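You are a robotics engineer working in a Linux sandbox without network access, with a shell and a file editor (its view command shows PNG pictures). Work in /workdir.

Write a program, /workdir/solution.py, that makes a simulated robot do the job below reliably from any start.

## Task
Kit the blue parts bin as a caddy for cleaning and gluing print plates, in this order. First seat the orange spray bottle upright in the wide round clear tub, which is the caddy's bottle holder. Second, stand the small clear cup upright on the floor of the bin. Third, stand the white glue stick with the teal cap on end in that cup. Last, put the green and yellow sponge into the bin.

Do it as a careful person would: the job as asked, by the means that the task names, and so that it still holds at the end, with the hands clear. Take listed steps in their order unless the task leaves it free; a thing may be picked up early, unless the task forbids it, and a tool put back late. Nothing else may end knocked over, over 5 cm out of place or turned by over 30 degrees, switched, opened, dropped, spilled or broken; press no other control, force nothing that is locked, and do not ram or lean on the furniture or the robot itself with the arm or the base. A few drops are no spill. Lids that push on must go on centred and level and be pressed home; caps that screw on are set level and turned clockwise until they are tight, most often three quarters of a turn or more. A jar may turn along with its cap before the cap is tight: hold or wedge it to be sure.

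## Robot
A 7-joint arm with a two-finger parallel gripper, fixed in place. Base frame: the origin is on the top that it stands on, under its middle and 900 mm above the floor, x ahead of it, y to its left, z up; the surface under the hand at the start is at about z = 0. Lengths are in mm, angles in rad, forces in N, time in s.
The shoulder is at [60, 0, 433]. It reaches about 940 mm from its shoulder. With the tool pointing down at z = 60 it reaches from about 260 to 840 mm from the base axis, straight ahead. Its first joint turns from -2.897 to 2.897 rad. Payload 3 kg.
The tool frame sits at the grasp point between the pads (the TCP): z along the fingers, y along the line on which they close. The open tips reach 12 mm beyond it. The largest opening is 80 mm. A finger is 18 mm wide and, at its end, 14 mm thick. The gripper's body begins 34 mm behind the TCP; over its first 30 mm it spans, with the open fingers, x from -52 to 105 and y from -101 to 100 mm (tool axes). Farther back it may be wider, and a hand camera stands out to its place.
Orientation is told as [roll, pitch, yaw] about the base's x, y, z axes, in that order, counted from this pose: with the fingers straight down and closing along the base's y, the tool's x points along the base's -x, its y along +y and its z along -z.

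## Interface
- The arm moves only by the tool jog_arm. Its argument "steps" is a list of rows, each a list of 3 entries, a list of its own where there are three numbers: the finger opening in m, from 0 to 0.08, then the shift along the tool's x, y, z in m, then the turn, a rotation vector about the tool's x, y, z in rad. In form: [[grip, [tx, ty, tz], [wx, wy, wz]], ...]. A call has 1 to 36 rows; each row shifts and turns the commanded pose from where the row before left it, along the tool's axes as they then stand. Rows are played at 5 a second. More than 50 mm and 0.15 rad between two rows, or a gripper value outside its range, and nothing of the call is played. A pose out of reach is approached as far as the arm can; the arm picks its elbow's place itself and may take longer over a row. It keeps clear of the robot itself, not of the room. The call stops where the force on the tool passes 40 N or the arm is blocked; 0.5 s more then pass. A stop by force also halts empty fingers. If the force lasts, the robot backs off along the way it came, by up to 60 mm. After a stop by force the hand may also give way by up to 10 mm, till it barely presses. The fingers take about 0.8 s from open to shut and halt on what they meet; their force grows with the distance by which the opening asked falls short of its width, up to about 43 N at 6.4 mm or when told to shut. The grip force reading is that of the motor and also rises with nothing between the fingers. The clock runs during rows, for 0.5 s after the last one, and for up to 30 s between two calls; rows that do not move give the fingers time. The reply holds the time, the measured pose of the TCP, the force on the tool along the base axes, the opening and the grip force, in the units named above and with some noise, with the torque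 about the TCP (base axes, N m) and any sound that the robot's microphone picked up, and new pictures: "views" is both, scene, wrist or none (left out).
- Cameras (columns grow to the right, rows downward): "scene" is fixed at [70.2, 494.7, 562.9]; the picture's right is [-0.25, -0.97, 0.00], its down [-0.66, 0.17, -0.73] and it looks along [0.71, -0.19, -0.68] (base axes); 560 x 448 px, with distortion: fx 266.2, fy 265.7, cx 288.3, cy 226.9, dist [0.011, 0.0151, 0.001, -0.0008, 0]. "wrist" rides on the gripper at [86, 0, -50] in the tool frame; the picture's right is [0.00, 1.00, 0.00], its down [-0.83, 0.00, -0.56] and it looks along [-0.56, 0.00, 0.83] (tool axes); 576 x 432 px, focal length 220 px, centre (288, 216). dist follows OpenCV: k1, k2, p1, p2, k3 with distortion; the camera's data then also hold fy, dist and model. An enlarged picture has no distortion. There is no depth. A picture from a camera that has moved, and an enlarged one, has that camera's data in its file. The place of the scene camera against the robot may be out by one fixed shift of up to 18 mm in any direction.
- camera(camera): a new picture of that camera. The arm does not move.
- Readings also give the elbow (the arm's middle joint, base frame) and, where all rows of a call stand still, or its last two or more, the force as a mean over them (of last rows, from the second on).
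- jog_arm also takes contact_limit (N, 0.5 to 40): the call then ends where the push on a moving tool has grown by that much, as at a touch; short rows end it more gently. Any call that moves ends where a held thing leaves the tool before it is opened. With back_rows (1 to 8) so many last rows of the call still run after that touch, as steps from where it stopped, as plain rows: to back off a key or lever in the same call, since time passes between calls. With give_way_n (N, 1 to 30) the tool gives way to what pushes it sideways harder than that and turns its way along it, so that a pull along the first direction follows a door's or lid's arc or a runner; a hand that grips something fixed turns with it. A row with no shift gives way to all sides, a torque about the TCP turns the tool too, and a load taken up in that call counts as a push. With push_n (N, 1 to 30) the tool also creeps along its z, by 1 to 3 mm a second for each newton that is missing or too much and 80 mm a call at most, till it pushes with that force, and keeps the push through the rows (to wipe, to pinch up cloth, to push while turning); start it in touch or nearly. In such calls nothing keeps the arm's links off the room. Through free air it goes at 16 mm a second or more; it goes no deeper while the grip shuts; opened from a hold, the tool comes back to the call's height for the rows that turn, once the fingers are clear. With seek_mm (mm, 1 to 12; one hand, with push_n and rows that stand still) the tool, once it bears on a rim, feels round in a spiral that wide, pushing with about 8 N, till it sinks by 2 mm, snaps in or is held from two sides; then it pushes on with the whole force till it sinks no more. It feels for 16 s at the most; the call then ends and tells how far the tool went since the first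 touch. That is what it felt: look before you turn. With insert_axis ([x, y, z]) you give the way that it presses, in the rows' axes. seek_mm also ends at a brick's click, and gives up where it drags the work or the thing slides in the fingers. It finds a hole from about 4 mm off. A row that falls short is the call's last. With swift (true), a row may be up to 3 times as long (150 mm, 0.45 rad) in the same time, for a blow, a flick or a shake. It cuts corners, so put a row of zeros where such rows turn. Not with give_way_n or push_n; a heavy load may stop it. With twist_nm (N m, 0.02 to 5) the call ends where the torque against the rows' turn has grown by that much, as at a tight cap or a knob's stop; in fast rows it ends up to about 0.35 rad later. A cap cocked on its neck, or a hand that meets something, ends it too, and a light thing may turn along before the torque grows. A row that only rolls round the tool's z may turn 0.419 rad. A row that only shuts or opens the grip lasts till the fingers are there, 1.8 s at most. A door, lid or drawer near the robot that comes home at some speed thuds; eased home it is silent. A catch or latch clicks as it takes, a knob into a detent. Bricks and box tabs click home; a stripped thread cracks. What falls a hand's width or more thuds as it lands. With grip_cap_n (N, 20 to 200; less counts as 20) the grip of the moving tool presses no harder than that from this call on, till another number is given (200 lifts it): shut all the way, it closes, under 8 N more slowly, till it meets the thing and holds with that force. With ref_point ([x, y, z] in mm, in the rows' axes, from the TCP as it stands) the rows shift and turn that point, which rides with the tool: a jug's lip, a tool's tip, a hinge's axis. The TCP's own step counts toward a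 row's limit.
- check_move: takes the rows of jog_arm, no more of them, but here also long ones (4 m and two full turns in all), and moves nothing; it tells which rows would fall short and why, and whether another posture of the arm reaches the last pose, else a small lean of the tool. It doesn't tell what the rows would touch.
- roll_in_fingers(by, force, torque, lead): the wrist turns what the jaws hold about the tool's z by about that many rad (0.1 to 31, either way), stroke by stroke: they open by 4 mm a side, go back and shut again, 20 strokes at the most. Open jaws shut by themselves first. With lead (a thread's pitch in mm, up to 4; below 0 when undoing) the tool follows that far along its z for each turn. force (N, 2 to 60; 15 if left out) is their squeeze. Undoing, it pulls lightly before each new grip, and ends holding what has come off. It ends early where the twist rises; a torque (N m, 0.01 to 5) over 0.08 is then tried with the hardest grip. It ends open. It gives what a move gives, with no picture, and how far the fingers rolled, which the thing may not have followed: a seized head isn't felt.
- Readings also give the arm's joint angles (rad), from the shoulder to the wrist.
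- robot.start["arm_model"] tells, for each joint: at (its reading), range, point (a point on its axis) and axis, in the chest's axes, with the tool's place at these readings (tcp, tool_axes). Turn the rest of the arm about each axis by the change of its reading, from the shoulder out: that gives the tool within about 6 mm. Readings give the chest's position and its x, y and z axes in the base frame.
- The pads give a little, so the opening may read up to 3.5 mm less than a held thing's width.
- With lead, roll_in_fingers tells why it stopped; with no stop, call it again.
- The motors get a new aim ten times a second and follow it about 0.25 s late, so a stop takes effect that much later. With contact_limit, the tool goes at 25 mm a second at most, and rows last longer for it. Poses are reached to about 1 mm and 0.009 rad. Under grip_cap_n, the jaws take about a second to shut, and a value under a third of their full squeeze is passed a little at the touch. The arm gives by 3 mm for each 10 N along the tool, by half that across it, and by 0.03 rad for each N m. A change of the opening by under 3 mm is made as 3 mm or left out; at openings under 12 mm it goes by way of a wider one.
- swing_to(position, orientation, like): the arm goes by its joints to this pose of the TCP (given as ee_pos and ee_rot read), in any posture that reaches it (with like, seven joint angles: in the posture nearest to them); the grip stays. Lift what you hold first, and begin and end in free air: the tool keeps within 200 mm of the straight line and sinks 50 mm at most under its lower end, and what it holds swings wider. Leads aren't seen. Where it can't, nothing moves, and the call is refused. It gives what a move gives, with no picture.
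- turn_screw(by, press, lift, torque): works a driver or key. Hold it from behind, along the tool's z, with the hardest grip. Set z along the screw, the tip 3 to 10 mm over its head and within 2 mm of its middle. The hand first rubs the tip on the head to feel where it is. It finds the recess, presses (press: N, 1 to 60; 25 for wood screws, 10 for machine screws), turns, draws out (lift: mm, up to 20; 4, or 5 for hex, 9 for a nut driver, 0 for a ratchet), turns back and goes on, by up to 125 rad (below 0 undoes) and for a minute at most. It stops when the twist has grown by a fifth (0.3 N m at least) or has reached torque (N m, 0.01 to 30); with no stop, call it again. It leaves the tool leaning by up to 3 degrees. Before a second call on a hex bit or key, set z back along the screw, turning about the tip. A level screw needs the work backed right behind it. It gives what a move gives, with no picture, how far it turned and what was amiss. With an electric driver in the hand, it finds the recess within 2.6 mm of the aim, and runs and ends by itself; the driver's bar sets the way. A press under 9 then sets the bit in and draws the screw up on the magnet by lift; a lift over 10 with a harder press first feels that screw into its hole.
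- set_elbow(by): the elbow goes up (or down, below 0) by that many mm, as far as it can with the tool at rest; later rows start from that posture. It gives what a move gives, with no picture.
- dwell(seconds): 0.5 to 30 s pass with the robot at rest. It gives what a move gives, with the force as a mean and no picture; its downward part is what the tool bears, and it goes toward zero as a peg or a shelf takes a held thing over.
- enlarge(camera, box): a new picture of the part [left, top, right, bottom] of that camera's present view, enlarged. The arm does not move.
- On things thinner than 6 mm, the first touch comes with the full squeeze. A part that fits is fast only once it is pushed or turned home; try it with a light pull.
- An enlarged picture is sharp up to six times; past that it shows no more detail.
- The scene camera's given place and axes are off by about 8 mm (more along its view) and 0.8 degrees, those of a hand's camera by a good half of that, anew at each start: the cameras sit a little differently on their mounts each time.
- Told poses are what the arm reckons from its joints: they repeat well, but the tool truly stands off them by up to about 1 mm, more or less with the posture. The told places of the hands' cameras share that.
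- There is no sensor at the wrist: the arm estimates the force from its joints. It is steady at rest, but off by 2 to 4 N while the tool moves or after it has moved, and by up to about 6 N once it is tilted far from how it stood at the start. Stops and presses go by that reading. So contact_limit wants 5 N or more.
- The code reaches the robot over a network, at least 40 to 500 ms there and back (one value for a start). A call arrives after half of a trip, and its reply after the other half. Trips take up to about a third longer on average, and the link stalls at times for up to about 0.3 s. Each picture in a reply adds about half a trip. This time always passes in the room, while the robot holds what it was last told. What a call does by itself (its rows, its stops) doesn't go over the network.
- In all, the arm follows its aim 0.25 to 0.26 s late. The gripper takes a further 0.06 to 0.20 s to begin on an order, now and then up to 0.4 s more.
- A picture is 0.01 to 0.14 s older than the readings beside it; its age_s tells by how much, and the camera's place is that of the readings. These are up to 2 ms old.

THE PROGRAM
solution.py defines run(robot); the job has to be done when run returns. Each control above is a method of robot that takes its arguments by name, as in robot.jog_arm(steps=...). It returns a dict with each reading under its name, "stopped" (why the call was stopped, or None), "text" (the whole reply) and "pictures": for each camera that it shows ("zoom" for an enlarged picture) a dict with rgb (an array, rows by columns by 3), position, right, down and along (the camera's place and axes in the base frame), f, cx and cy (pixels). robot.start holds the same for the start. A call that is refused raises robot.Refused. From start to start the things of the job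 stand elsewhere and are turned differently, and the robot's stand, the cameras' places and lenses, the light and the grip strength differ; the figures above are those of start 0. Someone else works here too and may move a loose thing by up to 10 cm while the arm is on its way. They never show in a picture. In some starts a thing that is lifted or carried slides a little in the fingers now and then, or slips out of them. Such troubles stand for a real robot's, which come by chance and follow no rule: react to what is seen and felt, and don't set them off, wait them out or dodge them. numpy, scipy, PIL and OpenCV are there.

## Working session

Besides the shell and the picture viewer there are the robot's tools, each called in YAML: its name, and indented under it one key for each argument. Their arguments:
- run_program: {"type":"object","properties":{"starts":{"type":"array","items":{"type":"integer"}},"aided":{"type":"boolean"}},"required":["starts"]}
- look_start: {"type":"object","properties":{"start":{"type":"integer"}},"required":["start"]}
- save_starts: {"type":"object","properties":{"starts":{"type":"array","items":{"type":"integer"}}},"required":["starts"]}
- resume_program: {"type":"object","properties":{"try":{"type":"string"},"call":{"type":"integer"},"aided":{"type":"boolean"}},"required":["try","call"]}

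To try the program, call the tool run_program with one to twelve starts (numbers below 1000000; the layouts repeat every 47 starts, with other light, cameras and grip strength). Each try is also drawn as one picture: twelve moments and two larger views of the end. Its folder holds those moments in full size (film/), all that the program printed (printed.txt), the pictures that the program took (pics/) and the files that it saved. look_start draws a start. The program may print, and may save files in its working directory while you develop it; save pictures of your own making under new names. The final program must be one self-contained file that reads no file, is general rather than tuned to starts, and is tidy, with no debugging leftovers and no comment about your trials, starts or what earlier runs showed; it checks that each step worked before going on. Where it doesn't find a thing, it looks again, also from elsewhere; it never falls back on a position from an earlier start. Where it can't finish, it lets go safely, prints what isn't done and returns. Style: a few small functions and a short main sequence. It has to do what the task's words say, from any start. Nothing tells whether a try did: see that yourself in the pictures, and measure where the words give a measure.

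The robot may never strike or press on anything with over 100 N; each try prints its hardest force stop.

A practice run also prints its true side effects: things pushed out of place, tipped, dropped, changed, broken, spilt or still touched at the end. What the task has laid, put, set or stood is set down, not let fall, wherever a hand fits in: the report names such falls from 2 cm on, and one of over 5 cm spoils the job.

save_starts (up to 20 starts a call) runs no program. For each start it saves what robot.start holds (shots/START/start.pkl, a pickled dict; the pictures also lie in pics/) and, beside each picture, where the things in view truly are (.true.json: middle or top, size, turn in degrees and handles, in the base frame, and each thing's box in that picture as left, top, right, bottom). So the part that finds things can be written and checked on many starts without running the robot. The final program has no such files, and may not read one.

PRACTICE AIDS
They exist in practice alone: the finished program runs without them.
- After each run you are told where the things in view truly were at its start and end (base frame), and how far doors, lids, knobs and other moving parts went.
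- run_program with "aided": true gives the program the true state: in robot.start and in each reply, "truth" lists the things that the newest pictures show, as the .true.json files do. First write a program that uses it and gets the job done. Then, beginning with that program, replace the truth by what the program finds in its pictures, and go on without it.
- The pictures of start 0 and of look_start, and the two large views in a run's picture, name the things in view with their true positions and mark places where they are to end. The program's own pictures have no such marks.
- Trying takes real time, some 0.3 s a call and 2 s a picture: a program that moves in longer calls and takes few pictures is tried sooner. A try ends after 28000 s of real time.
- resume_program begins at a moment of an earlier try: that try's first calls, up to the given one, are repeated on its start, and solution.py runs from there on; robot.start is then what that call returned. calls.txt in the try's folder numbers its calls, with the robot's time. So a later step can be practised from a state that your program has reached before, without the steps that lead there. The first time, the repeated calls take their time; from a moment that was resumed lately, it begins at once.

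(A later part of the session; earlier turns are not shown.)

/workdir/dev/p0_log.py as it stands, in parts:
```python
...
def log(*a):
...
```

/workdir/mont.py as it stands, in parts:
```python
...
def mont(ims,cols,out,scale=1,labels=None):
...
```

run_program:
  starts: [10,30,3,37,5,27]
  aided: true

```text
start 10: the program ran to its end; ended at 58 s after 43 calls; force stops 0; side effects: none; picture: runs/010_start10/film.png
truly, at the start (base frame, mm): alcohol spray bottle middle [279.0, 188.0, 112.0], turned -112.0 degrees; sample tub middle [636.0, 212.0, 45.0], turned -135.0 degrees; rinsing cup middle [488.0, 515.0, 43.0], turned 106.0 degrees; glue stick middle [233.0, 245.0, 49.0], turned 53.0 degrees; sponge middle [437.0, 255.0, 16.0]; parts bin middle [672.0, 248.0, 63.0], turned -45.0 degrees; small spray bottle trigger middle [290.0, 216.0, 180.0], turned to -0.0 degrees (shut 0.0, open 20.0); chick figurine middle [532.0, 289.0, 20.0], turned -105.0 degrees; sanding block middle [424.0, 113.0, 15.0], turned -47.0 degrees; fox figurine middle [563.0, 327.0, 25.0], turned -145.0 degrees; penguin figurine middle [606.0, 368.0, 27.0], turned -115.0 degrees
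truly, at the end (base frame, mm): alcohol spray bottle middle [279.0, 187.0, 113.0], turned -112.0 degrees; sample tub middle [636.0, 212.0, 45.0], turned -135.0 degrees; rinsing cup middle [488.0, 515.0, 43.0], turned 106.0 degrees; sample bin top [672.0, 248.0, 4.0], turned -45.0 degrees; glue stick middle [233.0, 245.0, 49.0], turned 53.0 degrees; sponge middle [437.0, 255.0, 16.0]; parts bin middle [672.0, 248.0, 63.0], turned -45.0 degrees; small spray bottle trigger middle [291.0, 215.0, 180.0], turned to -0.0 degrees (shut 0.0, open 20.0); sanding block middle [424.0, 113.0, 15.0], turned -47.0 degrees; plastic scraper middle [380.0, 62.0, 6.0], turned -135.0 degrees; kitchen scale tare button middle [229.0, -38.0, 19.0], slid to -0.0 (shut 0.0, open 2.0); kitchen scale middle [329.0, -60.0, 9.0], turned -135.0 degrees; squirrel figurine middle [470.0, -23.0, 28.0], turned 175.0 degrees; chick figurine middle [532.0, 289.0, 20.0], turned -105.0 degrees; cracked print middle [173.0, -84.0, 17.0], turned -120.0 degrees; printed box lid middle [552.0, 85.0, 11.0], turned -135.0 degrees
truly, parts that move: small spray bottle trigger turns from 0 (shut) to 20 (open) degrees: -0 at the start, -0 to -0 on the way, -0 at the end; dryer lid turns from 0 (shut) to 100 (open) degrees: -0 at the start, -0 to -0 on the way, -0 at the end; dryer heat dial turns from -45 (shut) to 45 (open) degrees: -45 at the start, -45 to -45 on the way, -45 at the end; kitchen scale tare button slides from 0 (shut) to 2 (open) mm: -0 at the start, -0 to -0 on the way, -0 at the end
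Not done: tipped

start 30: the program crashed; ended at 127 s after 64 calls; force stops 4, the hardest at 71 N; side effects: none; picture: runs/010_start30/film.png
truly, at the start (base frame, mm): alcohol spray bottle middle [597.0, 698.0, 112.0], turned 178.0 degrees; sample tub middle [778.0, 354.0, 45.0], turned -135.0 degrees; rinsing cup middle [462.0, 434.0, 43.0], turned 27.0 degrees; sample bin top [813.0, 389.0, 4.0], turned -45.0 degrees; glue stick middle [282.0, 158.0, 49.0], turned 139.0 degrees; sponge middle [595.0, 393.0, 16.0]; parts bin middle [813.0, 389.0, 63.0], turned -45.0 degrees
truly, at the end (base frame, mm): alcohol spray bottle middle [411.0, 398.0, 112.0], turned 45.0 degrees; sample tub middle [778.0, 354.0, 45.0], turned -135.0 degrees; rinsing cup middle [487.0, 455.0, 43.0], turned 26.0 degrees; sample bin top [813.0, 389.0, 4.0], turned -45.0 degrees; glue stick middle [282.0, 158.0, 49.0], turned 139.0 degrees; sponge middle [595.0, 393.0, 16.0]; parts bin middle [813.0, 389.0, 63.0], turned -45.0 degrees; small spray bottle trigger middle [390.0, 377.0, 180.0], turned to -0.0 degrees (shut 0.0, open 20.0); sanding block middle [566.0, 255.0, 15.0], turned -47.0 degrees; chick figurine middle [673.0, 430.0, 20.0], turned -105.0 degrees; plastic scraper middle [521.0, 203.0, 6.0], turned -135.0 degrees; fox figurine middle [705.0, 468.0, 25.0], turned -145.0 degrees; kitchen scale tare button middle [371.0, 103.0, 19.0], slid to -0.0 (shut 0.0, open 2.0); penguin figurine middle [748.0, 509.0, 27.0], turned -115.0 degrees; printed box lid middle [693.0, 226.0, 11.0], turned -135.0 degrees; squirrel figurine middle [611.0, 119.0, 28.0], turned 175.0 degrees
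truly, parts that move: kitchen scale tare button slides from 0 (shut) to 2 (open) mm: -0 at the start, -0 to -0 on the way, -0 at the end; dryer lid turns from 0 (shut) to 100 (open) degrees: -0 at the start, -0 to -0 on the way, -0 at the end; small spray bottle trigger turns from 0 (shut) to 20 (open) degrees: -0 at the start, -0 to -0 on the way, -0 at the end
Traceback (most recent call last):
  File "solution.py", line 604, in run
    transfer(arm, eyes, thing, goals, lift)
    ~~~~~~~~^^^^^^^^^^^^^^^^^^^^^^^^^^^^^^^
  File "solution.py", line 551, in transfer
    plan = make_plan(thing, eyes, goals(eyes.places), lift)
  File "solution.py", line 444, in make_plan
    between = merits(thing, rests, points, False)
  File "solution.py", line 426, in merits
    return np.vstack([rate(raised(poses @ grasp, lift), grip.parting if parting else grip.opening, points)
                                  ~~~~~~^~~~~~~
ValueError: matmul: Input operand 1 has a mismatch in its core dimension 0, with gufunc signature (n?,k),(k,m?)->(n?,m?) (size 4 is different from 0)

start 3: the program ran to its end; ended at 319 s after 210 calls; force stops 0; side effects: none; picture: runs/010_start3/film.png
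truly, at the start (base frame, mm): alcohol spray bottle middle [347.0, -392.0, 112.0], turned 131.0 degrees; sample tub middle [283.0, -707.0, 45.0], turned 135.0 degrees; rinsing cup middle [580.0, -523.0, 43.0], turned -37.0 degrees; sample bin top [318.0, -742.0, 4.0], turned -135.0 degrees; glue stick middle [108.0, -275.0, 49.0], turned -141.0 degrees; sponge middle [303.0, -515.0, 16.0]; parts bin middle [318.0, -742.0, 63.0], turned -135.0 degrees; small spray bottle trigger middle [367.0, -415.0, 180.0], turned to -0.0 degrees (shut 0.0, open 20.0); sanding block middle [184.0, -495.0, 15.0], turned -137.0 degrees; plastic scraper middle [132.0, -450.0, 6.0], turned 135.0 degrees; squirrel figurine middle [48.0, -541.0, 28.0], turned 85.0 degrees; printed box lid middle [156.0, -622.0, 11.0], turned 135.0 degrees; kitchen scale middle [11.0, -400.0, 9.0], turned 135.0 degrees; kitchen scale tare button middle [33.0, -300.0, 19.0], slid to -0.0 (shut 0.0, open 2.0); chick figurine middle [359.0, -602.0, 20.0], turned 165.0 degrees
truly, at the end (base frame, mm): alcohol spray bottle middle [251.0, -674.0, 120.0], turned 30.0 degrees; sample tub middle [259.0, -676.0, 45.0], turned 137.0 degrees; rinsing cup middle [362.0, -737.0, 47.0], turned 90.0 degrees; glue stick middle [357.0, -741.0, 57.0], turned 64.0 degrees; sponge middle [302.0, -759.0, 52.0]; parts bin middle [295.0, -708.0, 63.0], turned -135.0 degrees; small spray bottle trigger middle [225.0, -689.0, 188.0], turned to -0.0 degrees (shut 0.0, open 20.0); fox figurine middle [397.0, -634.0, 25.0], turned 125.0 degrees; penguin figurine middle [438.0, -677.0, 27.0], turned 155.0 degrees; gnome figurine middle [476.0, -719.0, 37.0], turned 120.0 degrees; scrap tin middle [103.0, -732.0, 30.0], turned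 135.0 degrees; print offcut middle [120.0, -723.0, 9.0], turned 135.0 degrees; printed box lid middle [148.0, -614.0, 11.0], turned 135.0 degrees; print offcut middle [103.0, -732.0, 9.0], turned 141.0 degrees; owl figurine middle [517.0, -755.0, 30.0], turned 145.0 degrees; print offcut middle [85.0, -741.0, 9.0], turned 147.0 degrees
truly, parts that move: small spray bottle trigger turns from 0 (shut) to 20 (open) degrees: -0 at the start, -0 to -0 on the way, -0 at the end; kitchen scale tare button slides from 0 (shut) to 2 (open) mm: -0 at the start, -0 to -0 on the way, -0 at the end; green gear turns from 0 (shut) to 360 (open) degrees: -0 at the start, -0 to -0 on the way, -0 at the end; green gear turns from 0 (shut) to 360 (open) degrees: -0 at the start, -0 to -0 on the way, -0 at the end; green sun gear turns from 0 (shut) to 360 (open) degrees: 0 at the start, 0 to 0 on the way, 0 at the end; green gear turns from 0 (shut) to 360 (open) degrees: -0 at the start, -0 to -0 on the way, -0 at the end

start 37: the program ran to its end; ended at 334 s after 193 calls; force stops 0; side effects: none; picture: runs/010_start37/film.png
truly, at the start (base frame, mm): alcohol spray bottle middle [524.0, -18.0, 112.0], turned 30.0 degrees; sample tub middle [650.0, -300.0, 45.0], turned 180.0 degrees; rinsing cup middle [902.0, 50.0, 43.0], turned -41.0 degrees; sample bin top [700.0, -300.0, 4.0], turned -90.0 degrees; glue stick middle [265.0, 1.0, 49.0], turned -57.0 degrees; sponge middle [540.0, -200.0, 16.0]; parts bin middle [700.0, -300.0, 63.0], turned -90.0 degrees; small spray bottle trigger middle [497.0, -34.0, 180.0], turned to -0.0 degrees (shut 0.0, open 20.0)
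truly, at the end (base frame, mm): alcohol spray bottle middle [642.0, -306.0, 120.0], turned 76.0 degrees; sample tub middle [650.0, -300.0, 45.0], turned -180.0 degrees; rinsing cup middle [768.0, -270.0, 47.0], turned -2.0 degrees; glue stick middle [768.0, -277.0, 57.0], turned 150.0 degrees; sponge middle [742.0, -323.0, 52.0]; parts bin middle [700.0, -300.0, 63.0], turned -90.0 degrees; small spray bottle trigger middle [635.0, -336.0, 188.0], turned to -0.0 degrees (shut 0.0, open 20.0); gnome figurine middle [795.0, -172.0, 37.0], turned 165.0 degrees; penguin figurine middle [739.0, -169.0, 27.0], turned -160.0 degrees; fox figurine middle [679.0, -168.0, 25.0], turned 170.0 degrees; chick figurine middle [630.0, -172.0, 20.0], turned -150.0 degrees; owl figurine middle [849.0, -168.0, 30.0], turned -170.0 degrees; scrap tin middle [540.0, -445.0, 30.0], turned 180.0 degrees; print offcut middle [546.0, -426.0, 9.0], turned 180.0 degrees; printed box lid middle [500.0, -330.0, 11.0], turned 180.0 degrees; print offcut middle [540.0, -445.0, 9.0], turned -174.0 degrees
truly, parts that move: small spray bottle trigger turns from 0 (shut) to 20 (open) degrees: -0 at the start, -0 to -0 on the way, -0 at the end; kitchen scale tare button slides from 0 (shut) to 2 (open) mm: -0 at the start, -0 to -0 on the way, -0 at the end; dryer lid turns from 0 (shut) to 100 (open) degrees: -0 at the start, -0 to -0 on the way, -0 at the end; green gear turns from 0 (shut) to 360 (open) degrees: -0 at the start, -0 to -0 on the way, -0 at the end; green gear turns from 0 (shut) to 360 (open) degrees: -0 at the start, -0 to -0 on the way, -0 at the end; green sun gear turns from 0 (shut) to 360 (open) degrees: 0 at the start, 0 to 0 on the way, 0 at the end; green planet carrier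 turns from 0 (shut) to 360 (open) degrees: 0 at the start, 0 to 0 on the way, 0 at the end

start 5: the program ran to its end; ended at 464 s after 252 calls; force stops 0; side effects: none; picture: runs/010_start5/film.png
truly, at the start (base frame, mm): alcohol spray bottle middle [638.0, 69.0, 112.0], turned -169.0 degrees; sample tub middle [700.0, -300.0, 45.0], turned 180.0 degrees; rinsing cup middle [902.0, 70.0, 43.0], turned 24.0 degrees; sample bin top [750.0, -300.0, 4.0], turned -90.0 degrees; glue stick middle [271.0, -71.0, 49.0], turned 145.0 degrees; sponge middle [587.0, -125.0, 16.0]; parts bin middle [750.0, -300.0, 63.0], turned -90.0 degrees; sanding block middle [480.0, -220.0, 15.0], turned -92.0 degrees; plastic scraper middle [412.0, -225.0, 6.0], turned 180.0 degrees; squirrel figurine middle [416.0, -349.0, 28.0], turned 130.0 degrees; kitchen scale middle [290.0, -275.0, 9.0], turned 180.0 degrees; kitchen scale tare button middle [235.0, -189.0, 19.0], slid to -0.0 (shut 0.0, open 2.0)
truly, at the end (base frame, mm): alcohol spray bottle middle [695.0, -307.0, 120.0], turned 75.0 degrees; sample tub middle [700.0, -300.0, 45.0], turned 180.0 degrees; rinsing cup middle [817.0, -273.0, 47.0], turned -30.0 degrees; glue stick middle [816.0, -279.0, 57.0], turned -60.0 degrees; sponge middle [792.0, -331.0, 52.0]; parts bin middle [750.0, -300.0, 63.0], turned -90.0 degrees; small spray bottle trigger middle [687.0, -336.0, 188.0], turned to -0.0 degrees (shut 0.0, open 20.0); gnome figurine middle [845.0, -172.0, 37.0], turned 165.0 degrees; penguin figurine middle [789.0, -169.0, 27.0], turned -160.0 degrees; fox figurine middle [729.0, -168.0, 25.0], turned 170.0 degrees; chick figurine middle [680.0, -172.0, 20.0], turned -150.0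 degrees; owl figurine middle [899.0, -168.0, 30.0], turned -170.0 degrees; scrap tin middle [590.0, -445.0, 30.0], turned 180.0 degrees; print offcut middle [596.0, -426.0, 9.0], turned 180.0 degrees; printed box lid middle [550.0, -330.0, 11.0], turned 180.0 degrees; print offcut middle [590.0, -445.0, 9.0], turned -174.0 degrees
truly, parts that move: kitchen scale tare button slides from 0 (shut) to 2 (open) mm: -0 at the start, -0 to -0 on the way, -0 at the end; dryer lid turns from 0 (shut) to 100 (open) degrees: -0 at the start, -0 to -0 on the way, -0 at the end; small spray bottle trigger turns from 0 (shut) to 20 (open) degrees: -0 at the start, -0 to -0 on the way, -0 at the end; dryer heat dial turns from -45 (shut) to 45 (open) degrees: -45 at the start, -45 to -45 on the way, -45 at the end; green gear turns from 0 (shut) to 360 (open) degrees: -0 at the start, -0 to -0 on the way, -0 at the end; green gear turns from 0 (shut) to 360 (open) degrees: -0 at the start, -0 to -0 on the way, -0 at the end; green gear turns from 0 (shut) to 360 (open) degrees: -0 at the start, -0 to -0 on the way, -0 at the end; green sun gear turns from 0 (shut) to 360 (open) degrees: 0 at the start, 0 to 0 on the way, 0 at the end

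start 27: the program ran to its end; ended at 101 s after 66 calls; force stops 4, the hardest at 48 N; side effects: none; picture: runs/010_start27/film.png
truly, at the start (base frame, mm): alcohol spray bottle middle [313.0, 329.0, 112.0], turned 62.0 degrees; sample tub middle [778.0, 354.0, 45.0], turned -135.0 degrees; rinsing cup middle [515.0, 388.0, 43.0], turned 51.0 degrees; sample bin top [813.0, 389.0, 4.0], turned -45.0 degrees; glue stick middle [321.0, 229.0, 49.0], turned 122.0 degrees; sponge middle [629.0, 347.0, 16.0]; parts bin middle [813.0, 389.0, 63.0], turned -45.0 degrees; kitchen scale middle [470.0, 81.0, 9.0], turned -135.0 degrees; kitchen scale tare button middle [371.0, 103.0, 19.0], slid to -0.0 (shut 0.0, open 2.0); small spray bottle trigger middle [298.0, 302.0, 180.0], turned to -0.0 degrees (shut 0.0, open 20.0); cracked print middle [370.0, 2.0, 14.0], turned -155.0 degrees; toy sailboat middle [425.0, -51.0, 24.0], turned -125.0 degrees; squirrel figurine middle [611.0, 119.0, 28.0], turned 175.0 degrees; cracked print middle [314.0, 58.0, 17.0], turned -120.0 degrees; plastic scraper middle [521.0, 203.0, 6.0], turned -135.0 degrees; dryer lid middle [361.0, -219.0, 110.0], turned to -0.0 degrees (shut 0.0, open 100.0)
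truly, at the end (base frame, mm): alcohol spray bottle middle [787.0, 364.0, 120.0], turned -165.0 degrees; sample tub middle [778.0, 352.0, 45.0], turned -125.0 degrees; rinsing cup middle [515.0, 388.0, 43.0], turned 51.0 degrees; sample bin top [779.0, 367.0, 4.0], turned -45.0 degrees; glue stick middle [321.0, 229.0, 49.0], turned 122.0 degrees; sponge middle [617.0, 348.0, 16.0]; parts bin middle [779.0, 367.0, 63.0], turned -45.0 degrees; fox figurine middle [705.0, 468.0, 25.0], turned -145.0 degrees; chick figurine middle [673.0, 430.0, 20.0], turned -105.0 degrees; penguin figurine middle [748.0, 509.0, 27.0], turned -115.0 degrees; gnome figurine middle [789.0, 547.0, 37.0], turned -150.0 degrees; printed box lid middle [686.0, 220.0, 11.0], turned -135.0 degrees; scrap tin middle [803.0, 173.0, 30.0], turned -135.0 degrees; print offcut middle [793.0, 191.0, 9.0], turned -135.0 degrees; print offcut middle [803.0, 173.0, 9.0], turned -129.0 degrees; print offcut middle [812.0, 156.0, 9.0], turned -123.0 degrees
truly, parts that move: kitchen scale tare button slides from 0 (shut) to 2 (open) mm: -0 at the start, -0 to -0 on the way, -0 at the end; small spray bottle trigger turns from 0 (shut) to 20 (open) degrees: -0 at the start, -0 to -0 on the way, -0 at the end; dryer lid turns from 0 (shut) to 100 (open) degrees: -0 at the start, -0 to -0 on the way, -0 at the end
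Not done: no way to take the cup to its place
```

```bash
cd /workdir && cat > lg.sh <<'EOF'
#!/bin/bash
# lg.sh run : short log
grep -v -E "^   (jog|travel)" runs/$1/log.txt | cut -c1-${2:-170}; echo "-- stops"; grep -n -E "STOP|heard" runs/$1/log.txt | sed -E 's/ q=\[[^]]*\]//; s/ r=\[[^]]*\]//' | cut -c1-330
EOF
chmod +x lg.sh; for r in 010_start10 010_start30 010_start27; do echo "== $r"; ./lg.sh $r; done
```

```text
== 010_start10
plan spray bottle take 28.6 leave 29.8 direct 28.6 28.2 10
  grasp [0.0, 0.0, 207.0] rpy[180.0, -18.0, 180.0] goal in bin [-1.3, -55.7, 8.0] rpy[0.0, 0.0, -15.0] True
look hover spray bottle [276.2, 181.0, 0.0] rpy[0.0, 0.0, 68.0] tilt 0 shift 0.0 in tool [442.6 148.  391.2] w 64.0
look near spray bottle [276.2, 181.0, 0.0] rpy[0.0, 0.0, 68.0] tilt 0 shift 0.0 in tool [-75.9  -0.4 232.8] w 64.0
look at spray bottle [276.2, 181.0, 0.0] rpy[0.0, 0.0, 68.0] tilt 0 shift 0.0 in tool [-62.7  -0.3 197.2] w 64.0
GRIP spray bottle 24.0
look lifted spray bottle [279.2, 181.0, -1.0] rpy[0.0, 0.0, 68.0] tilt 2 shift 3.2 in tool [-73.   -2.9 228.4] w 23.9
look carried spray bottle [279.2, 178.0, 0.0] rpy[0.0, 0.0, 68.0] tilt 2 shift 3.2 in tool [-72.3  -3.6 232.3] w 0.0
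LOST spray bottle
look lost spray bottle [276.2, 180.0, 0.0] rpy[0.0, 0.0, 68.0] tilt 1 shift 3.6 in tool [-73.   -0.  232.1] w 0.0
-- stops
16:   jog 36 {} t=32.0 p=[484.7, -244.4, 387.5] F=[-1.5, -1.9, 1.4] w=80.0 ff=0.1 STOP stopped in row 20: the arm was blocked (hand on something outside); the commanded pose is now the measured one TEXT the wrist leant on something, up to 27 N | stops so far: 1
18:   jog 31 {} t=33.9 p=[485.6, -243.9, 387.2] F=[-0.8, -1.4, 1.8] w=80.0 ff=0.0 STOP stopped in row 4: the arm was blocked (hand on something outside); the commanded pose is now the measured one TEXT the wrist leant on something, up to 44 N | hardest press of base, trunk or arm so far: 43 N | stops so far: 2
20:   jog 36 {} t=35.9 p=[486.4, -243.5, 387.2] F=[-0.7, -1.4, 0.4] w=80.0 ff=0.1 STOP stopped in row 5: the arm was blocked (hand on something outside); the commanded pose is now the measured one TEXT the wrist leant on something, up to 45 N | hardest press of base, trunk or arm so far: 45 N | stops so far: 3
24:   jog 36 {} t=38.5 p=[485.4, -240.7, 386.3] F=[-0.2, -1.1, 0.3] w=64.0 ff=0.0 STOP stopped in row 5: the arm was blocked (hand on something outside); the commanded pose is now the measured one TEXT the wrist leant on something, up to 37 N | hardest press of base, trunk or arm so far: 45 N | stops so far: 4
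37:   jog 36 {} t=52.6 p=[276.8, 180.4, 243.3] F=[-1.6, -2.3, 0.6] w=0.0 ff=23.2 STOP stopped in row 1: the held thing left the tool; the commanded pose is now the measured one TEXT hardest press of base, trunk or arm so far: 45 N | stops so far: 4
== 010_start30
look hover bin [813.0, 389.0, 0.0] rpy[0.0, 0.0, -45.0] tilt 0 shift 0.0 in tool [172.9 723.1 396.9] w 26.2
look near bin [813.0, 389.0, 0.0] rpy[0.0, 0.0, -45.0] tilt 0 shift 0.0 in tool [118.1 702.4 395.5] w 26.2
look pulled bin [813.0, 389.0, 0.0] rpy[0.0, 0.0, -45.0] tilt 0 shift 0.0 in tool [-124.2  -79.5  219.3] w 26.2
plan spray bottle take 3.7 leave 29.3 direct -1.0 1.3 0
  staged 9.6 29 3.7 26.6 32.2
  grasp [-26.0, 0.0, 204.0] rpy[180.0, -60.0, -0.0] goal in bin [-290.0, -350.0, 0.0] rpy[0.0, 0.0, -90.0] False
look hover spray bottle [589.5, 698.3, 0.0] rpy[0.0, 0.0, -2.0] tilt 0 shift 0.0 in tool [-241.5   -0.7  169.7] w 64.2
look near spray bottle [589.5, 698.3, 0.0] rpy[0.0, 0.0, -2.0] tilt 0 shift 0.0 in tool [-197.3   -0.8  143. ] w 64.2
look at spray bottle [589.5, 698.3, 0.0] rpy[0.0, 0.0, -2.0] tilt 0 shift 0.0 in tool [-164.4   -0.   124.4] w 64.2
GRIP spray bottle 23.9
look lifted spray bottle [590.5, 698.3, 29.0] rpy[0.0, 0.0, -2.0] tilt 0 shift 29.0 in tool [-163.8    0.5  125.5] w 23.9
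look carried spray bottle [360.3, 346.3, 150.0] rpy[0.0, 0.0, -135.0] tilt 0 shift 437.6 in tool [-163.7   -0.6  125. ] w 23.9
   MOVED cup [462.0, 434.0, 0.0] rpy[0.0, 0.0, 27.0] [487.0, 455.0, 0.0] rpy[0.0, 0.0, 26.0]
look after spray bottle [416.3, 403.3, 0.0] rpy[0.0, 0.0, -135.0] tilt 0 shift 170.0 in tool [-216.5    0.   154.7] w 49.9
look after tub [778.0, 354.0, 4.0] rpy[0.0, 0.0, -135.0] tilt 0 shift 0.0 in tool [-322.8 -291.4  -37.7] w 49.9
plan cup take 26.9 leave -1.0 direct 16.4 -1.0 0
-- stops
16:   jog 36 {} t=35.9 p=[412.1, -330.0, 403.5] F=[-5.3, 4.2, 0.6] w=80.0 ff=0.1 STOP stopped in row 18: the force on the tool passed its limit at 46 N (the readings are from after the stop); the commanded pose is now the measured one TEXT stops so far: 1, the hardest at 46 N
18:   jog 36 {} t=38.8 p=[431.5, -322.3, 402.2] F=[0.5, 0.4, -0.2] w=80.0 ff=0.0 STOP stopped in row 8: the force on the tool passed its limit at 40 N (the readings are from after the stop); the commanded pose is now the measured one TEXT stops so far: 2, the hardest at 46 N
20:   jog 36 {} t=42.0 p=[458.6, -309.9, 398.2] F=[-2.1, 1.7, 0.0] w=80.0 ff=0.1 STOP stopped in row 9: the force on the tool passed its limit at 71 N (the readings are from after the stop); the commanded pose is now the measured one TEXT stops so far: 3, the hardest at 71 N
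22:   jog 36 {} t=46.0 p=[486.6, -286.1, 384.7] F=[-4.0, 0.6, -5.3] w=26.2 ff=0.0 STOP stopped in row 10: the force on the tool passed its limit at 40 N (the readings are from after the stop); the commanded pose is now the measured one TEXT stops so far: 4, the hardest at 71 N
25:   jog 36 {} t=48.0 p=[495.2, -259.5, 377.2] F=[-0.8, -0.5, 0.1] w=26.2 ff=0.1 STOP stopped in row 3: the arm was blocked; the commanded pose is now the measured one TEXT the wrist leant on something, up to 16 N | stops so far: 5, the hardest at 71 N
27:   jog 36 {} t=49.7 p=[495.6, -256.2, 376.2] F=[-0.5, -0.5, -0.2] w=26.2 ff=0.1 STOP stopped in row 2: the arm was blocked; the commanded pose is now the measured one TEXT the wrist leant on something, up to 32 N | stops so far: 6, the hardest at 71 N
28:   jog 36 {'contact_limit': 9} t=51.0 p=[496.1, -254.3, 374.4] F=[-1.2, -0.6, -0.3] w=26.2 ff=0.0 STOP stopped in row 2: the arm was blocked; the commanded pose is now the measured one TEXT the wrist leant on something, up to 26 N | stops so far: 7, the hardest at 71 N
== 010_start27
look hover bin [813.0, 389.0, 0.0] rpy[0.0, 0.0, -45.0] tilt 0 shift 0.0 in tool [195.9 749.  409.3] w 25.8
look near bin [813.0, 389.0, 0.0] rpy[0.0, 0.0, -45.0] tilt 0 shift 0.0 in tool [-87.5 -78.  154.6] w 25.8
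look at bin [813.0, 389.0, 0.0] rpy[0.0, 0.0, -45.0] tilt 0 shift 0.0 in tool [-85.  -73.1 117.6] w 25.8
GRIP bin 3.1
   MOVED tub [778.0, 354.0, 4.0] rpy[0.0, 0.0, -135.0] [749.0, 330.0, 4.0] rpy[0.0, 0.0, -132.0]
   MOVED sponge [629.0, 347.0, 16.0] rpy[0.0, 0.0, 55.1] [617.0, 348.0, 16.0] rpy[0.0, 0.0, 57.7]
look pulled bin [779.0, 367.0, 0.0] rpy[0.0, 0.0, -45.0] tilt 0 shift 40.5 in tool [-85.4 -73.2 177.1] w 25.9
plan spray bottle take 29.8 leave 29.8 direct 29.8 29.8 1
  grasp [0.0, 0.0, 207.0] rpy[180.0, 0.0, -0.0] goal in bin [4.9, -47.4, 8.0] rpy[0.0, 0.0, 60.0] True
look hover spray bottle [316.5, 335.6, 0.0] rpy[0.0, 0.0, -118.0] tilt 0 shift 0.0 in tool [ -0.3   1.2 297.9] w 64.0
look near spray bottle [316.5, 335.6, 0.0] rpy[0.0, 0.0, -118.0] tilt 0 shift 0.0 in tool [ -0.5  -2.3 244.5] w 64.0
look at spray bottle [316.5, 335.6, 0.0] rpy[0.0, 0.0, -118.0] tilt 0 shift 0.0 in tool [-2.000e-01  2.000e-01  2.076e+02] w 64.0
GRIP spray bottle 24.0
look lifted spray bottle [315.5, 335.6, 30.0] rpy[0.0, 0.0, -118.0] tilt 0 shift 30.0 in tool [1.000e-01 7.000e-01 2.074e+02] w 24.0
look carried spray bottle [749.8, 329.1, 157.0] rpy[0.0, 0.0, 15.0] tilt 0 shift 452.5 in tool [ -1.    0.4 208. ] w 24.0
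   MOVED tub [749.0, 330.0, 4.0] rpy[0.0, 0.0, -132.0] [778.0, 352.0, 4.0] rpy[0.0, 0.0, -125.0]
look after spray bottle [779.8, 362.1, 8.0] rpy[0.0, 0.0, 15.0] tilt 0 shift 155.5 in tool [  0.   -0.4 272.6] w 49.9
look after tub [778.0, 352.0, 4.0] rpy[0.0, 0.0, -125.0] tilt 0 shift 0.0 in tool [ -4.3   8.8 276.6] w 49.9
plan cup take 29.8 leave -1.0 direct 29.8 -1.0 0
  staged -1.0 0 29.8 29.8 -1.0
-- stops
16:   jog 36 {} t=31.3 p=[412.7, -330.0, 402.7] F=[-0.2, 0.3, 0.0] w=80.0 ff=0.0 STOP stopped in row 18: the force on the tool passed its limit at 48 N (the readings are from after the stop); the commanded pose is now the measured one TEXT stops so far: 1, the hardest at 48 N
18:   jog 36 {} t=33.6 p=[431.7, -321.3, 399.8] F=[-1.1, -1.7, -0.8] w=80.0 ff=0.1 STOP stopped in row 8: the force on the tool passed its limit at 44 N (the readings are from after the stop); the commanded pose is now the measured one TEXT stops so far: 2, the hardest at 48 N
20:   jog 36 {} t=35.5 p=[438.3, -318.7, 398.8] F=[-1.6, 0.3, -0.9] w=80.0 ff=0.0 STOP stopped in row 6: the force on the tool passed its limit at 40 N (the readings are from after the stop); the commanded pose is now the measured one TEXT stops so far: 3, the hardest at 48 N
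22:   jog 36 {} t=38.2 p=[455.5, -306.6, 394.0] F=[-3.4, 2.4, 0.2] w=25.8 ff=0.0 STOP stopped in row 8: the force on the tool passed its limit at 40 N (the readings are from after the stop); the commanded pose is now the measured one TEXT stops so far: 4, the hardest at 48 N
```

```bash
cd /workdir && for r in 010_start3 010_start37 010_start5; do echo "== $r"; ./lg.sh $r | grep -v -E "^look (near|at|let go)|^  grasp|^END (bin|tub)"; done
```

```text
== 010_start3
look hover bin [318.0, -742.0, 0.0] rpy[0.0, 0.0, -135.0] tilt 0 shift 0.0 in tool [-85.3 -73.  206.2] w 25.8
GRIP bin 3.0
   MOVED tub [283.0, -707.0, 4.0] rpy[0.0, 0.0, 135.0] [259.0, -676.0, 4.0] rpy[0.0, 0.0, 137.0]
look pulled bin [295.0, -708.0, 0.0] rpy[0.0, 0.0, -135.0] tilt 0 shift 41.0 in tool [-84.3 -73.4 176.9] w 26.0
plan spray bottle take 29.8 leave 29.8 direct 29.8 29.8 0
look hover spray bottle [342.1, -386.3, 0.0] rpy[0.0, 0.0, -49.0] tilt 0 shift 0.0 in tool [  0.6  -0.4 297.3] w 64.0
GRIP spray bottle 24.0
look lifted spray bottle [340.1, -385.3, 15.0] rpy[0.0, 0.0, -49.0] tilt 0 shift 15.2 in tool [  1.9  -0.7 222.9] w 23.8
look carried spray bottle [258.5, -671.2, 138.0] rpy[0.0, 0.0, -150.0] tilt 0 shift 321.8 in tool [  1.   -0.5 227.2] w 23.8
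set down spray bottle [256.5, -671.7, 215.0] rpy[180.0, 0.0, 30.0] short by 0.0 room [93.4 93.4]
look down spray bottle [257.5, -670.2, 8.0] rpy[0.0, 0.0, -150.0] tilt 0 shift 130.0 in tool [  1.4   0.7 226.9] w 23.8
look after spray bottle [257.5, -670.2, 8.0] rpy[0.0, 0.0, -150.0] tilt 0 shift 0.0 in tool [  2.4  -1.2 336.5] w 43.8
plan cup take 29.8 leave 13.9 direct 29.8 13.9 0
look hover cup [580.0, -523.0, 0.0] rpy[0.0, 0.0, -37.0] tilt 0 shift 0.0 in tool [  1.3 -34.5 172.8] w 29.8
plan cup take 29.8 leave 13.9 direct 29.8 13.9 0
look hover cup [528.0, -551.0, 0.0] rpy[0.0, 0.0, -37.0] tilt 0 shift 0.0 in tool [  0.9 -34.7 171.7] w 29.8
GRIP cup 3.6
look lifted cup [530.0, -548.0, 26.0] rpy[0.0, 0.0, -37.0] tilt 4 shift 26.2 in tool [ -0.2 -30.7  86.8] w 3.2
look carried cup [360.0, -735.0, 142.0] rpy[0.0, 0.0, 90.0] tilt 4 shift 278.1 in tool [  0.9 -29.4  94.4] w 3.0
set down cup [331.2, -734.9, 86.0] rpy[180.0, 0.0, -90.0] short by 7.0 room [-5. 10.]
look down cup [362.0, -737.0, 4.0] rpy[0.0, 0.0, 90.0] tilt 2 shift 138.0 in tool [  0.8 -30.5  91.4] w 3.2
look after cup [362.0, -737.0, 4.0] rpy[0.0, 0.0, 90.0] tilt 0 shift 0.0 in tool [  1.7 -30.4 212.4] w 8.2
plan glue stick take 28.8 leave 12.0 direct 27.7 12.0 5
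look hover glue stick [108.0, -275.0, 0.0] rpy[0.0, 0.0, -141.0] tilt 0 shift 0.0 in tool [ -6.5  -6.4 185.6] w 56.2
GRIP glue stick 23.8
look lifted glue stick [108.0, -275.0, 31.0] rpy[0.0, 0.0, -141.0] tilt 0 shift 31.0 in tool [-8.7 -0.4 95.2] w 23.8
look carried glue stick [357.0, -742.0, 152.0] rpy[0.0, 0.0, 64.0] tilt 0 shift 542.9 in tool [ -8.5   0.3 101.6] w 23.6
set down glue stick [357.8, -741.2, 104.0] rpy[180.0, -5.0, -90.0] short by 0.0 room [3.1 8.7]
look down glue stick [357.0, -742.0, 8.0] rpy[0.0, 0.0, 64.0] tilt 1 shift 144.0 in tool [ -9.7   0.5 105.6] w 23.2
look after glue stick [357.0, -741.0, 8.0] rpy[0.0, 0.0, 64.0] tilt 0 shift 0.0 in tool [-20.7   0.8 224.8] w 30.4
plan sponge take 29.6 leave 8.9 direct -1.0 -1.0 0
  staged 14.1 3 25.4 19.5 11.9
look hover sponge [303.0, -515.0, 16.0] rpy[0.0, 0.0, 59.7] tilt None shift 0.0 in tool [-12.7  -0.2 100. ] w 80.0
GRIP sponge 22.6
look lifted sponge [303.0, -517.0, 42.0] rpy[0.0, 0.0, 70.2] tilt None shift 26.1 in tool [-29.2   0.3  16.2] w 22.4
look carried sponge [389.0, -397.0, 198.0] rpy[180.0, -90.0, 0.0] tilt None shift 214.8 in tool [-27.2   0.1  16.5] w 22.4
set down sponge [401.0, -396.9, 78.0] rpy[-180.0, -80.0, 180.0] short by 0.0 room [99. 99.]
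look down sponge [389.0, -397.0, 48.0] rpy[-179.1, -90.0, 0.0] tilt None shift 150.0 in tool [-27.6  -0.2  16.9] w 22.4
look after sponge [392.0, -397.0, 48.0] rpy[-179.1, -90.0, 0.0] tilt None shift 0.0 in tool [-155.8   -1.5   37. ] w 80.0
plan sponge take 29.8 leave 8.9 direct 29.8 8.9 19
look hover sponge [392.0, -397.0, 48.0] rpy[-179.1, -90.0, 0.0] tilt None shift 0.0 in tool [ 17.6   0.  136. ] w 60.0
GRIP sponge 8.4
look lifted sponge [392.0, -397.0, 77.0] rpy[-178.2, -90.0, 0.0] tilt None shift 29.0 in tool [17.3  0.2 47.1] w 8.4
look carried sponge [303.0, -762.0, 201.0] rpy[-163.6, -90.0, 0.0] tilt None shift 395.6 in tool [17.5  0.7 46.7] w 8.4
set down sponge [298.4, -744.6, 98.0] rpy[180.0, 0.0, -75.0] short by 5.0 room [-3.   6.5]
look down sponge [302.0, -761.0, 56.0] rpy[-163.6, -90.0, 0.0] tilt None shift 145.0 in tool [17.   0.6 47.1] w 8.4
look after sponge [302.0, -759.0, 52.0] rpy[-164.4, -90.0, 0.0] tilt None shift 0.0 in tool [ 13.8   1.  176.5] w 46.2
look end bin [295.0, -708.0, 0.0] rpy[0.0, 0.0, -135.0] tilt 0 shift 0.0 in tool [-38.5  -5.4 308.7] w 46.2
END spray bottle [-0.2, -53.2, 8.0] rpy[0.0, 0.0, -15.0] 0
END cup [-26.9, 67.9, 4.0] rpy[0.0, 0.0, -135.0] 0
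END glue stick [-20.5, 67.2, 8.0] rpy[0.0, 0.0, -161.0] 0
END sponge [31.1, 41.0, 52.0] rpy[-29.4, -90.0, 0.0] None
-- stops
68:   jog 7 {'contact_limit': 8} t=102.7 p=[256.9, -672.1, 234.9] F=[0.2, 2.0, -4.4] w=23.8 ff=24.2 STOP stopped in row 4: the force on the tool changed by as much as was asked; the commanded pose now lies on the row's line, as far along as the tool got
147:   jog 7 {'contact_limit': 8} t=206.4 p=[357.5, -742.5, 114.0] F=[-0.7, 1.3, 1.2] w=23.2 ff=24.9 STOP stopped in row 7: the force on the tool changed by as much as was asked; the commanded pose now lies on the row's line, as far along as the tool got
== 010_start37
plan spray bottle take 29.8 leave 29.8 direct 29.8 29.8 1
look hover spray bottle [530.5, -14.3, 0.0] rpy[0.0, 0.0, -150.0] tilt 0 shift 0.0 in tool [-2.000e-01  0.000e+00  2.975e+02] w 63.9
GRIP spray bottle 23.9
look lifted spray bottle [529.5, -14.3, 30.0] rpy[0.0, 0.0, -150.0] tilt 0 shift 30.0 in tool [9.000e-01 1.000e-01 2.064e+02] w 23.9
look carried spray bottle [644.9, -297.8, 158.0] rpy[0.0, 0.0, -105.0] tilt 1 shift 331.8 in tool [  0.5  -0.8 207.3] w 23.9
set down spray bottle [645.2, -298.7, 215.0] rpy[180.0, 0.0, -105.0] short by 0.0 room [93.6 93.6]
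look down spray bottle [643.9, -298.8, 8.0] rpy[0.0, 0.0, -105.0] tilt 0 shift 150.0 in tool [-2.000e-01  6.000e-01  2.065e+02] w 23.9
look after spray bottle [644.9, -298.8, 8.0] rpy[0.0, 0.0, -105.0] tilt 0 shift 0.0 in tool [3.000e-01 2.000e-01 3.368e+02] w 43.9
plan cup take 27.5 leave 13.9 direct 12.4 1.9 10
  staged 19.9 20 27.5 27.9 16.8
look hover cup [902.0, 50.0, 0.0] rpy[0.0, 0.0, -41.0] tilt 0 shift 0.0 in tool [ 98.8 -34.9 139.8] w 29.9
plan cup take 29.2 leave 13.9 direct 28.9 13.9 0
look hover cup [862.0, -23.0, 0.0] rpy[0.0, 0.0, -46.0] tilt 0 shift 0.0 in tool [  1.8 -34.6 171.6] w 29.9
GRIP cup 4.4
look lifted cup [858.0, -23.0, 25.0] rpy[0.0, 0.0, -48.0] tilt 4 shift 25.3 in tool [  0.5 -30.5  87.5] w 4.4
look carried cup [767.0, -272.0, 148.0] rpy[0.0, 0.0, -2.0] tilt 4 shift 292.3 in tool [  0.2 -30.7  88. ] w 4.4
set down cup [744.6, -293.4, 86.0] rpy[180.0, 0.0, -45.0] short by 7.0 room [-5. 10.]
look down cup [766.0, -272.0, 4.0] rpy[0.0, 0.0, -2.0] tilt 4 shift 144.0 in tool [  0.4 -30.1  88.3] w 4.4
look after cup [768.0, -270.0, 4.0] rpy[0.0, 0.0, -2.0] tilt 0 shift 0.0 in tool [ -0.5 -33.2 211.7] w 8.5
plan glue stick take 27.9 leave 12.5 direct 23.5 6.7 17
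look hover glue stick [265.0, 1.0, 0.0] rpy[0.0, 0.0, -57.0] tilt 0 shift 0.0 in tool [-76.6  -1.4 170. ] w 55.4
GRIP glue stick 23.9
look lifted glue stick [265.0, 1.0, 30.0] rpy[0.0, 0.0, -57.0] tilt 0 shift 30.0 in tool [-42.    0.3  85.9] w 23.9
look carried glue stick [767.0, -275.0, 158.0] rpy[0.0, 0.0, 150.0] tilt 0 shift 587.0 in tool [-43.7  -0.6  86.7] w 23.9
set down glue stick [768.0, -276.0, 104.0] rpy[180.0, -26.0, 30.0] short by 3.0 room [-0.4  5.3]
look down glue stick [768.0, -277.0, 11.0] rpy[0.0, 0.0, 150.0] tilt 0 shift 147.0 in tool [-42.7   0.5  85.9] w 23.9
look after glue stick [768.0, -277.0, 8.0] rpy[0.0, 0.0, 150.0] tilt 0 shift 0.0 in tool [-99.    0.8 203.4] w 29.9
plan sponge take 25.5 leave 12.3 direct -1.0 -1.0 0
  staged 17.1 1 25.5 15.7 15.3
look hover sponge [540.0, -200.0, 16.0] rpy[0.0, 0.0, 9.7] tilt None shift 0.0 in tool [-29.2  -0.7  97.8] w 79.8
GRIP sponge 22.3
look lifted sponge [541.0, -199.0, 42.0] rpy[0.0, 0.0, 1.3] tilt None shift 26.0 in tool [-32.1   0.6  10.2] w 22.1
look carried sponge [598.0, -12.0, 196.0] rpy[-120.2, -90.0, 0.0] tilt None shift 248.9 in tool [-32.5   0.7   9.5] w 22.1
set down sponge [603.5, -3.9, 78.0] rpy[60.0, -90.0, 0.0] short by 0.0 room [99. 99.]
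look down sponge [598.0, -13.0, 46.0] rpy[-119.4, -90.0, 0.0] tilt None shift 150.0 in tool [-31.4  -0.3  10.5] w 22.1
look after sponge [598.0, -12.0, 48.0] rpy[-119.4, -90.0, 0.0] tilt None shift 0.0 in tool [-160.2    0.8   10. ] w 79.8
plan sponge take 29.8 leave 12.3 direct 29.8 12.3 19
look hover sponge [598.0, -12.0, 48.0] rpy[-119.4, -90.0, 0.0] tilt None shift 0.0 in tool [ 16.6   0.4 136.5] w 59.8
GRIP sponge 8.7
look lifted sponge [598.0, -13.0, 77.0] rpy[-119.0, -90.0, 0.0] tilt None shift 29.0 in tool [18.1  1.1 47. ] w 8.7
look carried sponge [743.0, -325.0, 202.0] rpy[-103.8, -90.0, 0.0] tilt None shift 366.1 in tool [17.6  0.5 46.4] w 8.7
set down sponge [726.6, -319.6, 98.0] rpy[180.0, 0.0, -15.0] short by 5.0 room [-3.   8.9]
look down sponge [744.0, -324.0, 57.0] rpy[-104.7, -90.0, 0.0] tilt None shift 145.0 in tool [17.7 -0.1 46.3] w 8.7
look after sponge [742.0, -323.0, 52.0] rpy[-103.8, -90.0, 0.0] tilt None shift 0.0 in tool [ 15.2  -0.7 176. ] w 45.8
look end bin [700.0, -300.0, 0.0] rpy[0.0, 0.0, -90.0] tilt 0 shift 0.0 in tool [-31.2 -11.8 307.6] w 45.8
END spray bottle [-1.3, -56.2, 8.0] rpy[0.0, 0.0, -14.0] 0
END cup [-30.0, 68.0, 4.0] rpy[0.0, 0.0, 88.0] 0
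END glue stick [-23.0, 68.0, 8.0] rpy[0.0, 0.0, -120.0] 0
END sponge [23.0, 42.0, 52.0] rpy[-13.8, -90.0, 0.0] None
-- stops
== 010_start5
plan spray bottle take 29.8 leave 29.8 direct 29.8 29.8 0
look hover spray bottle [630.6, 67.6, 0.0] rpy[0.0, 0.0, 11.0] tilt 0 shift 0.0 in tool [ -0.7   0.4 296.6] w 64.0
GRIP spray bottle 24.0
look lifted spray bottle [630.6, 67.6, 30.0] rpy[0.0, 0.0, 11.0] tilt 0 shift 30.0 in tool [  0.3   0.6 207.2] w 24.0
look carried spray bottle [695.9, -299.8, 158.0] rpy[0.0, 0.0, -105.0] tilt 0 shift 394.4 in tool [ -0.8   0.7 206.9] w 24.0
set down spray bottle [695.2, -298.7, 215.0] rpy[180.0, 0.0, 75.0] short by 0.0 room [93.6 93.6]
look down spray bottle [695.9, -298.8, 8.0] rpy[0.0, 0.0, -105.0] tilt 0 shift 150.0 in tool [ -0.3   0.4 207.2] w 24.0
look after spray bottle [696.9, -299.8, 8.0] rpy[0.0, 0.0, -105.0] tilt 0 shift 0.0 in tool [ -0.9   2.2 336.7] w 44.0
plan cup take 27.6 leave 11.2 direct 8.0 1.9 10
  staged 17.2 20 27.6 27.9 14.2
look hover cup [902.0, 70.0, 0.0] rpy[0.0, 0.0, 24.0] tilt 0 shift 0.0 in tool [ 98.8 -34.  140. ] w 30.0
GRIP cup 5.0
look lifted cup [903.0, 73.0, 27.0] rpy[0.0, 0.0, 26.0] tilt 2 shift 27.2 in tool [ 47.2 -32.3  70.4] w 4.9
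look carried cup [698.0, -14.0, 146.0] rpy[0.0, 0.0, -179.0] tilt 3 shift 252.5 in tool [ 48.5 -31.2  71.2] w 4.9
set down cup [691.1, -43.3, 82.0] rpy[180.0, 35.0, -15.0] short by 0.0 room [68. 68.]
look down cup [698.0, -13.0, 0.0] rpy[0.0, 0.0, -178.0] tilt 1 shift 146.0 in tool [ 46.2 -31.4  70.3] w 4.9
look after cup [698.0, -12.0, 0.0] rpy[0.0, 0.0, -178.0] tilt 0 shift 1.0 in tool [121.6 -31.9 174.5] w 7.9
plan cup take 29.8 leave 11.2 direct 29.5 11.2 2
look hover cup [698.0, -12.0, 0.0] rpy[0.0, 0.0, -178.0] tilt 0 shift 0.0 in tool [-14.2 -33.6 171.1] w 29.9
GRIP cup 3.6
look lifted cup [698.0, -8.0, 26.0] rpy[0.0, 0.0, -178.0] tilt 4 shift 26.3 in tool [ -7.4 -30.   85.9] w 3.4
look carried cup [818.0, -274.0, 149.0] rpy[0.0, 0.0, -30.0] tilt 4 shift 316.7 in tool [ -6.4 -30.1  86.6] w 3.4
set down cup [801.8, -298.9, 86.0] rpy[180.0, -5.0, -30.0] short by 9.0 room [-6.2  8.1]
look down cup [817.0, -273.0, 8.0] rpy[0.0, 0.0, -31.0] tilt 4 shift 141.0 in tool [ -6.6 -29.8  86.6] w 3.4
look after cup [817.0, -273.0, 4.0] rpy[0.0, 0.0, -30.0] tilt 0 shift 0.0 in tool [-18.5 -30.6 211.1] w 8.8
plan glue stick take 28.4 leave 10.6 direct 28.4 0.7 14
  staged 16.6 14 28.4 28.4 13.5
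look hover glue stick [271.0, -71.0, 0.0] rpy[0.0, 0.0, 145.0] tilt 0 shift 0.0 in tool [-81.2  -0.7 167.2] w 56.2
GRIP glue stick 24.1
look lifted glue stick [271.0, -71.0, 30.0] rpy[0.0, 0.0, 145.0] tilt 0 shift 30.0 in tool [-42.4  -0.9  86.8] w 24.1
look carried glue stick [700.0, -11.0, 149.0] rpy[0.0, 0.0, 166.0] tilt 1 shift 449.2 in tool [-41.8  -1.   87.1] w 24.1
set down glue stick [700.0, -10.0, 96.0] rpy[180.0, -26.0, 180.0] short by 0.0 room [105.3 105.3]
look down glue stick [699.0, -10.0, 0.0] rpy[0.0, 0.0, 165.0] tilt 0 shift 149.0 in tool [-41.6  -1.3  87.4] w 24.1
look after glue stick [699.0, -10.0, 0.0] rpy[0.0, 0.0, 165.0] tilt 0 shift 0.0 in tool [-96.4   0.4 204. ] w 30.1
plan glue stick take 29.8 leave 10.6 direct 29.3 10.6 6
look hover glue stick [699.0, -10.0, 0.0] rpy[0.0, 0.0, 165.0] tilt 0 shift 0.0 in tool [-32.3   0.3 183.6] w 56.2
GRIP glue stick 24.1
look lifted glue stick [700.0, -10.0, 30.0] rpy[0.0, 0.0, 165.0] tilt 0 shift 30.0 in tool [-18.1   0.7  94.4] w 24.1
look carried glue stick [817.0, -279.0, 157.0] rpy[0.0, 0.0, -59.0] tilt 0 shift 319.7 in tool [-16.6   0.4  95.9] w 24.1
set down glue stick [817.0, -279.0, 104.0] rpy[180.0, -10.0, -45.0] short by 0.0 room [2.7 7.8]
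look down glue stick [816.0, -279.0, 8.0] rpy[0.0, 0.0, -60.0] tilt 0 shift 149.0 in tool [-17.2   1.1  95.4] w 24.1
look after glue stick [816.0, -279.0, 8.0] rpy[0.0, 0.0, -60.0] tilt 0 shift 0.0 in tool [-39.9   2.7 222.3] w 30.1
plan sponge take 29.8 leave 8.9 direct 28.1 -1.0 0
  staged 13.9 3 18.2 18.8 11.9
look hover sponge [587.0, -125.0, 16.0] rpy[0.0, 0.0, 104.2] tilt None shift 0.0 in tool [-12.5  -0.5 101.5] w 80.0
GRIP sponge 23.6
look lifted sponge [587.0, -127.0, 43.0] rpy[0.0, 0.0, 112.5] tilt None shift 27.1 in tool [-29.    0.1  15.2] w 23.5
look carried sponge [598.0, -11.0, 196.0] rpy[-120.2, -90.0, 0.0] tilt None shift 192.3 in tool [-29.4   0.5  14.8] w 23.4
set down sponge [603.5, -3.9, 78.0] rpy[-180.0, -80.0, -120.0] short by 0.0 room [99. 99.]
look down sponge [598.0, -11.0, 47.0] rpy[-120.2, -90.0, 0.0] tilt None shift 149.0 in tool [-28.8   0.5  14.3] w 23.4
look after sponge [598.0, -10.0, 48.0] rpy[-120.2, -90.0, 0.0] tilt None shift 0.0 in tool [-156.     1.8   35.1] w 80.0
plan sponge take 29.8 leave 8.9 direct 29.8 8.9 19
look hover sponge [598.0, -10.0, 48.0] rpy[-120.2, -90.0, 0.0] tilt None shift 0.0 in tool [ 1.690e+01 -1.000e-01  1.367e+02] w 60.0
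GRIP sponge 8.3
look lifted sponge [599.0, -12.0, 77.0] rpy[-120.2, -90.0, 0.0] tilt None shift 29.1 in tool [18.2 -0.1 47.4] w 8.3
look carried sponge [793.0, -333.0, 200.0] rpy[-120.7, -90.0, 0.0] tilt None shift 394.7 in tool [17.9  0.8 47.7] w 8.3
set down sponge [778.3, -323.5, 98.0] rpy[180.0, 0.0, -30.0] short by 5.0 room [-3.   6.5]
look down sponge [793.0, -333.0, 55.0] rpy[-119.4, -90.0, 0.0] tilt None shift 145.0 in tool [17.5  0.8 47.6] w 8.3
look after sponge [792.0, -331.0, 52.0] rpy[-119.0, -90.0, 0.0] tilt None shift 0.0 in tool [ 15.9   0.2 176.5] w 46.3
look end bin [750.0, -300.0, 0.0] rpy[0.0, 0.0, -90.0] tilt 0 shift 0.0 in tool [-36.2  -5.  307.9] w 46.3
END spray bottle [-0.2, -53.1, 8.0] rpy[0.0, 0.0, -15.0] 0
END cup [-27.0, 67.0, 4.0] rpy[0.0, 0.0, 60.0] 0
END glue stick [-21.0, 66.0, 8.0] rpy[0.0, 0.0, 30.0] 0
END sponge [31.0, 42.0, 52.0] rpy[-29.0, -90.0, 0.0] None
-- stops
```

```bash
cd /workdir && cat > ld.py <<'EOF'
import pickle,cv2,numpy as np
def unpack(p):
    if p is None: return None
    p=dict(p); p['rgb']=cv2.imdecode(p.pop('png'),1); return p
def shots(run):
    S=pickle.load(open(f'runs/{run}/shots.pkl','rb'))
    for s in S: s['pic']=unpack(s['pic']); s['zoom']=unpack(s.get('zoom'))
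    return S
EOF
python3 - <<'EOF'
from ld import *; from mont import mont
ims=[];lab=[]
for r in ('010_start10','010_start37','010_start3'):
    S=shots(r)
    for s in S[:5]: ims.append(s['pic']['rgb'][::-1,::-1,::-1].copy()); lab.append(r[4:]+str(s['tool'][:2,3].round()))
mont(ims,5,'v.png',0.62,lab)
EOF
```

```text
(no output)
```

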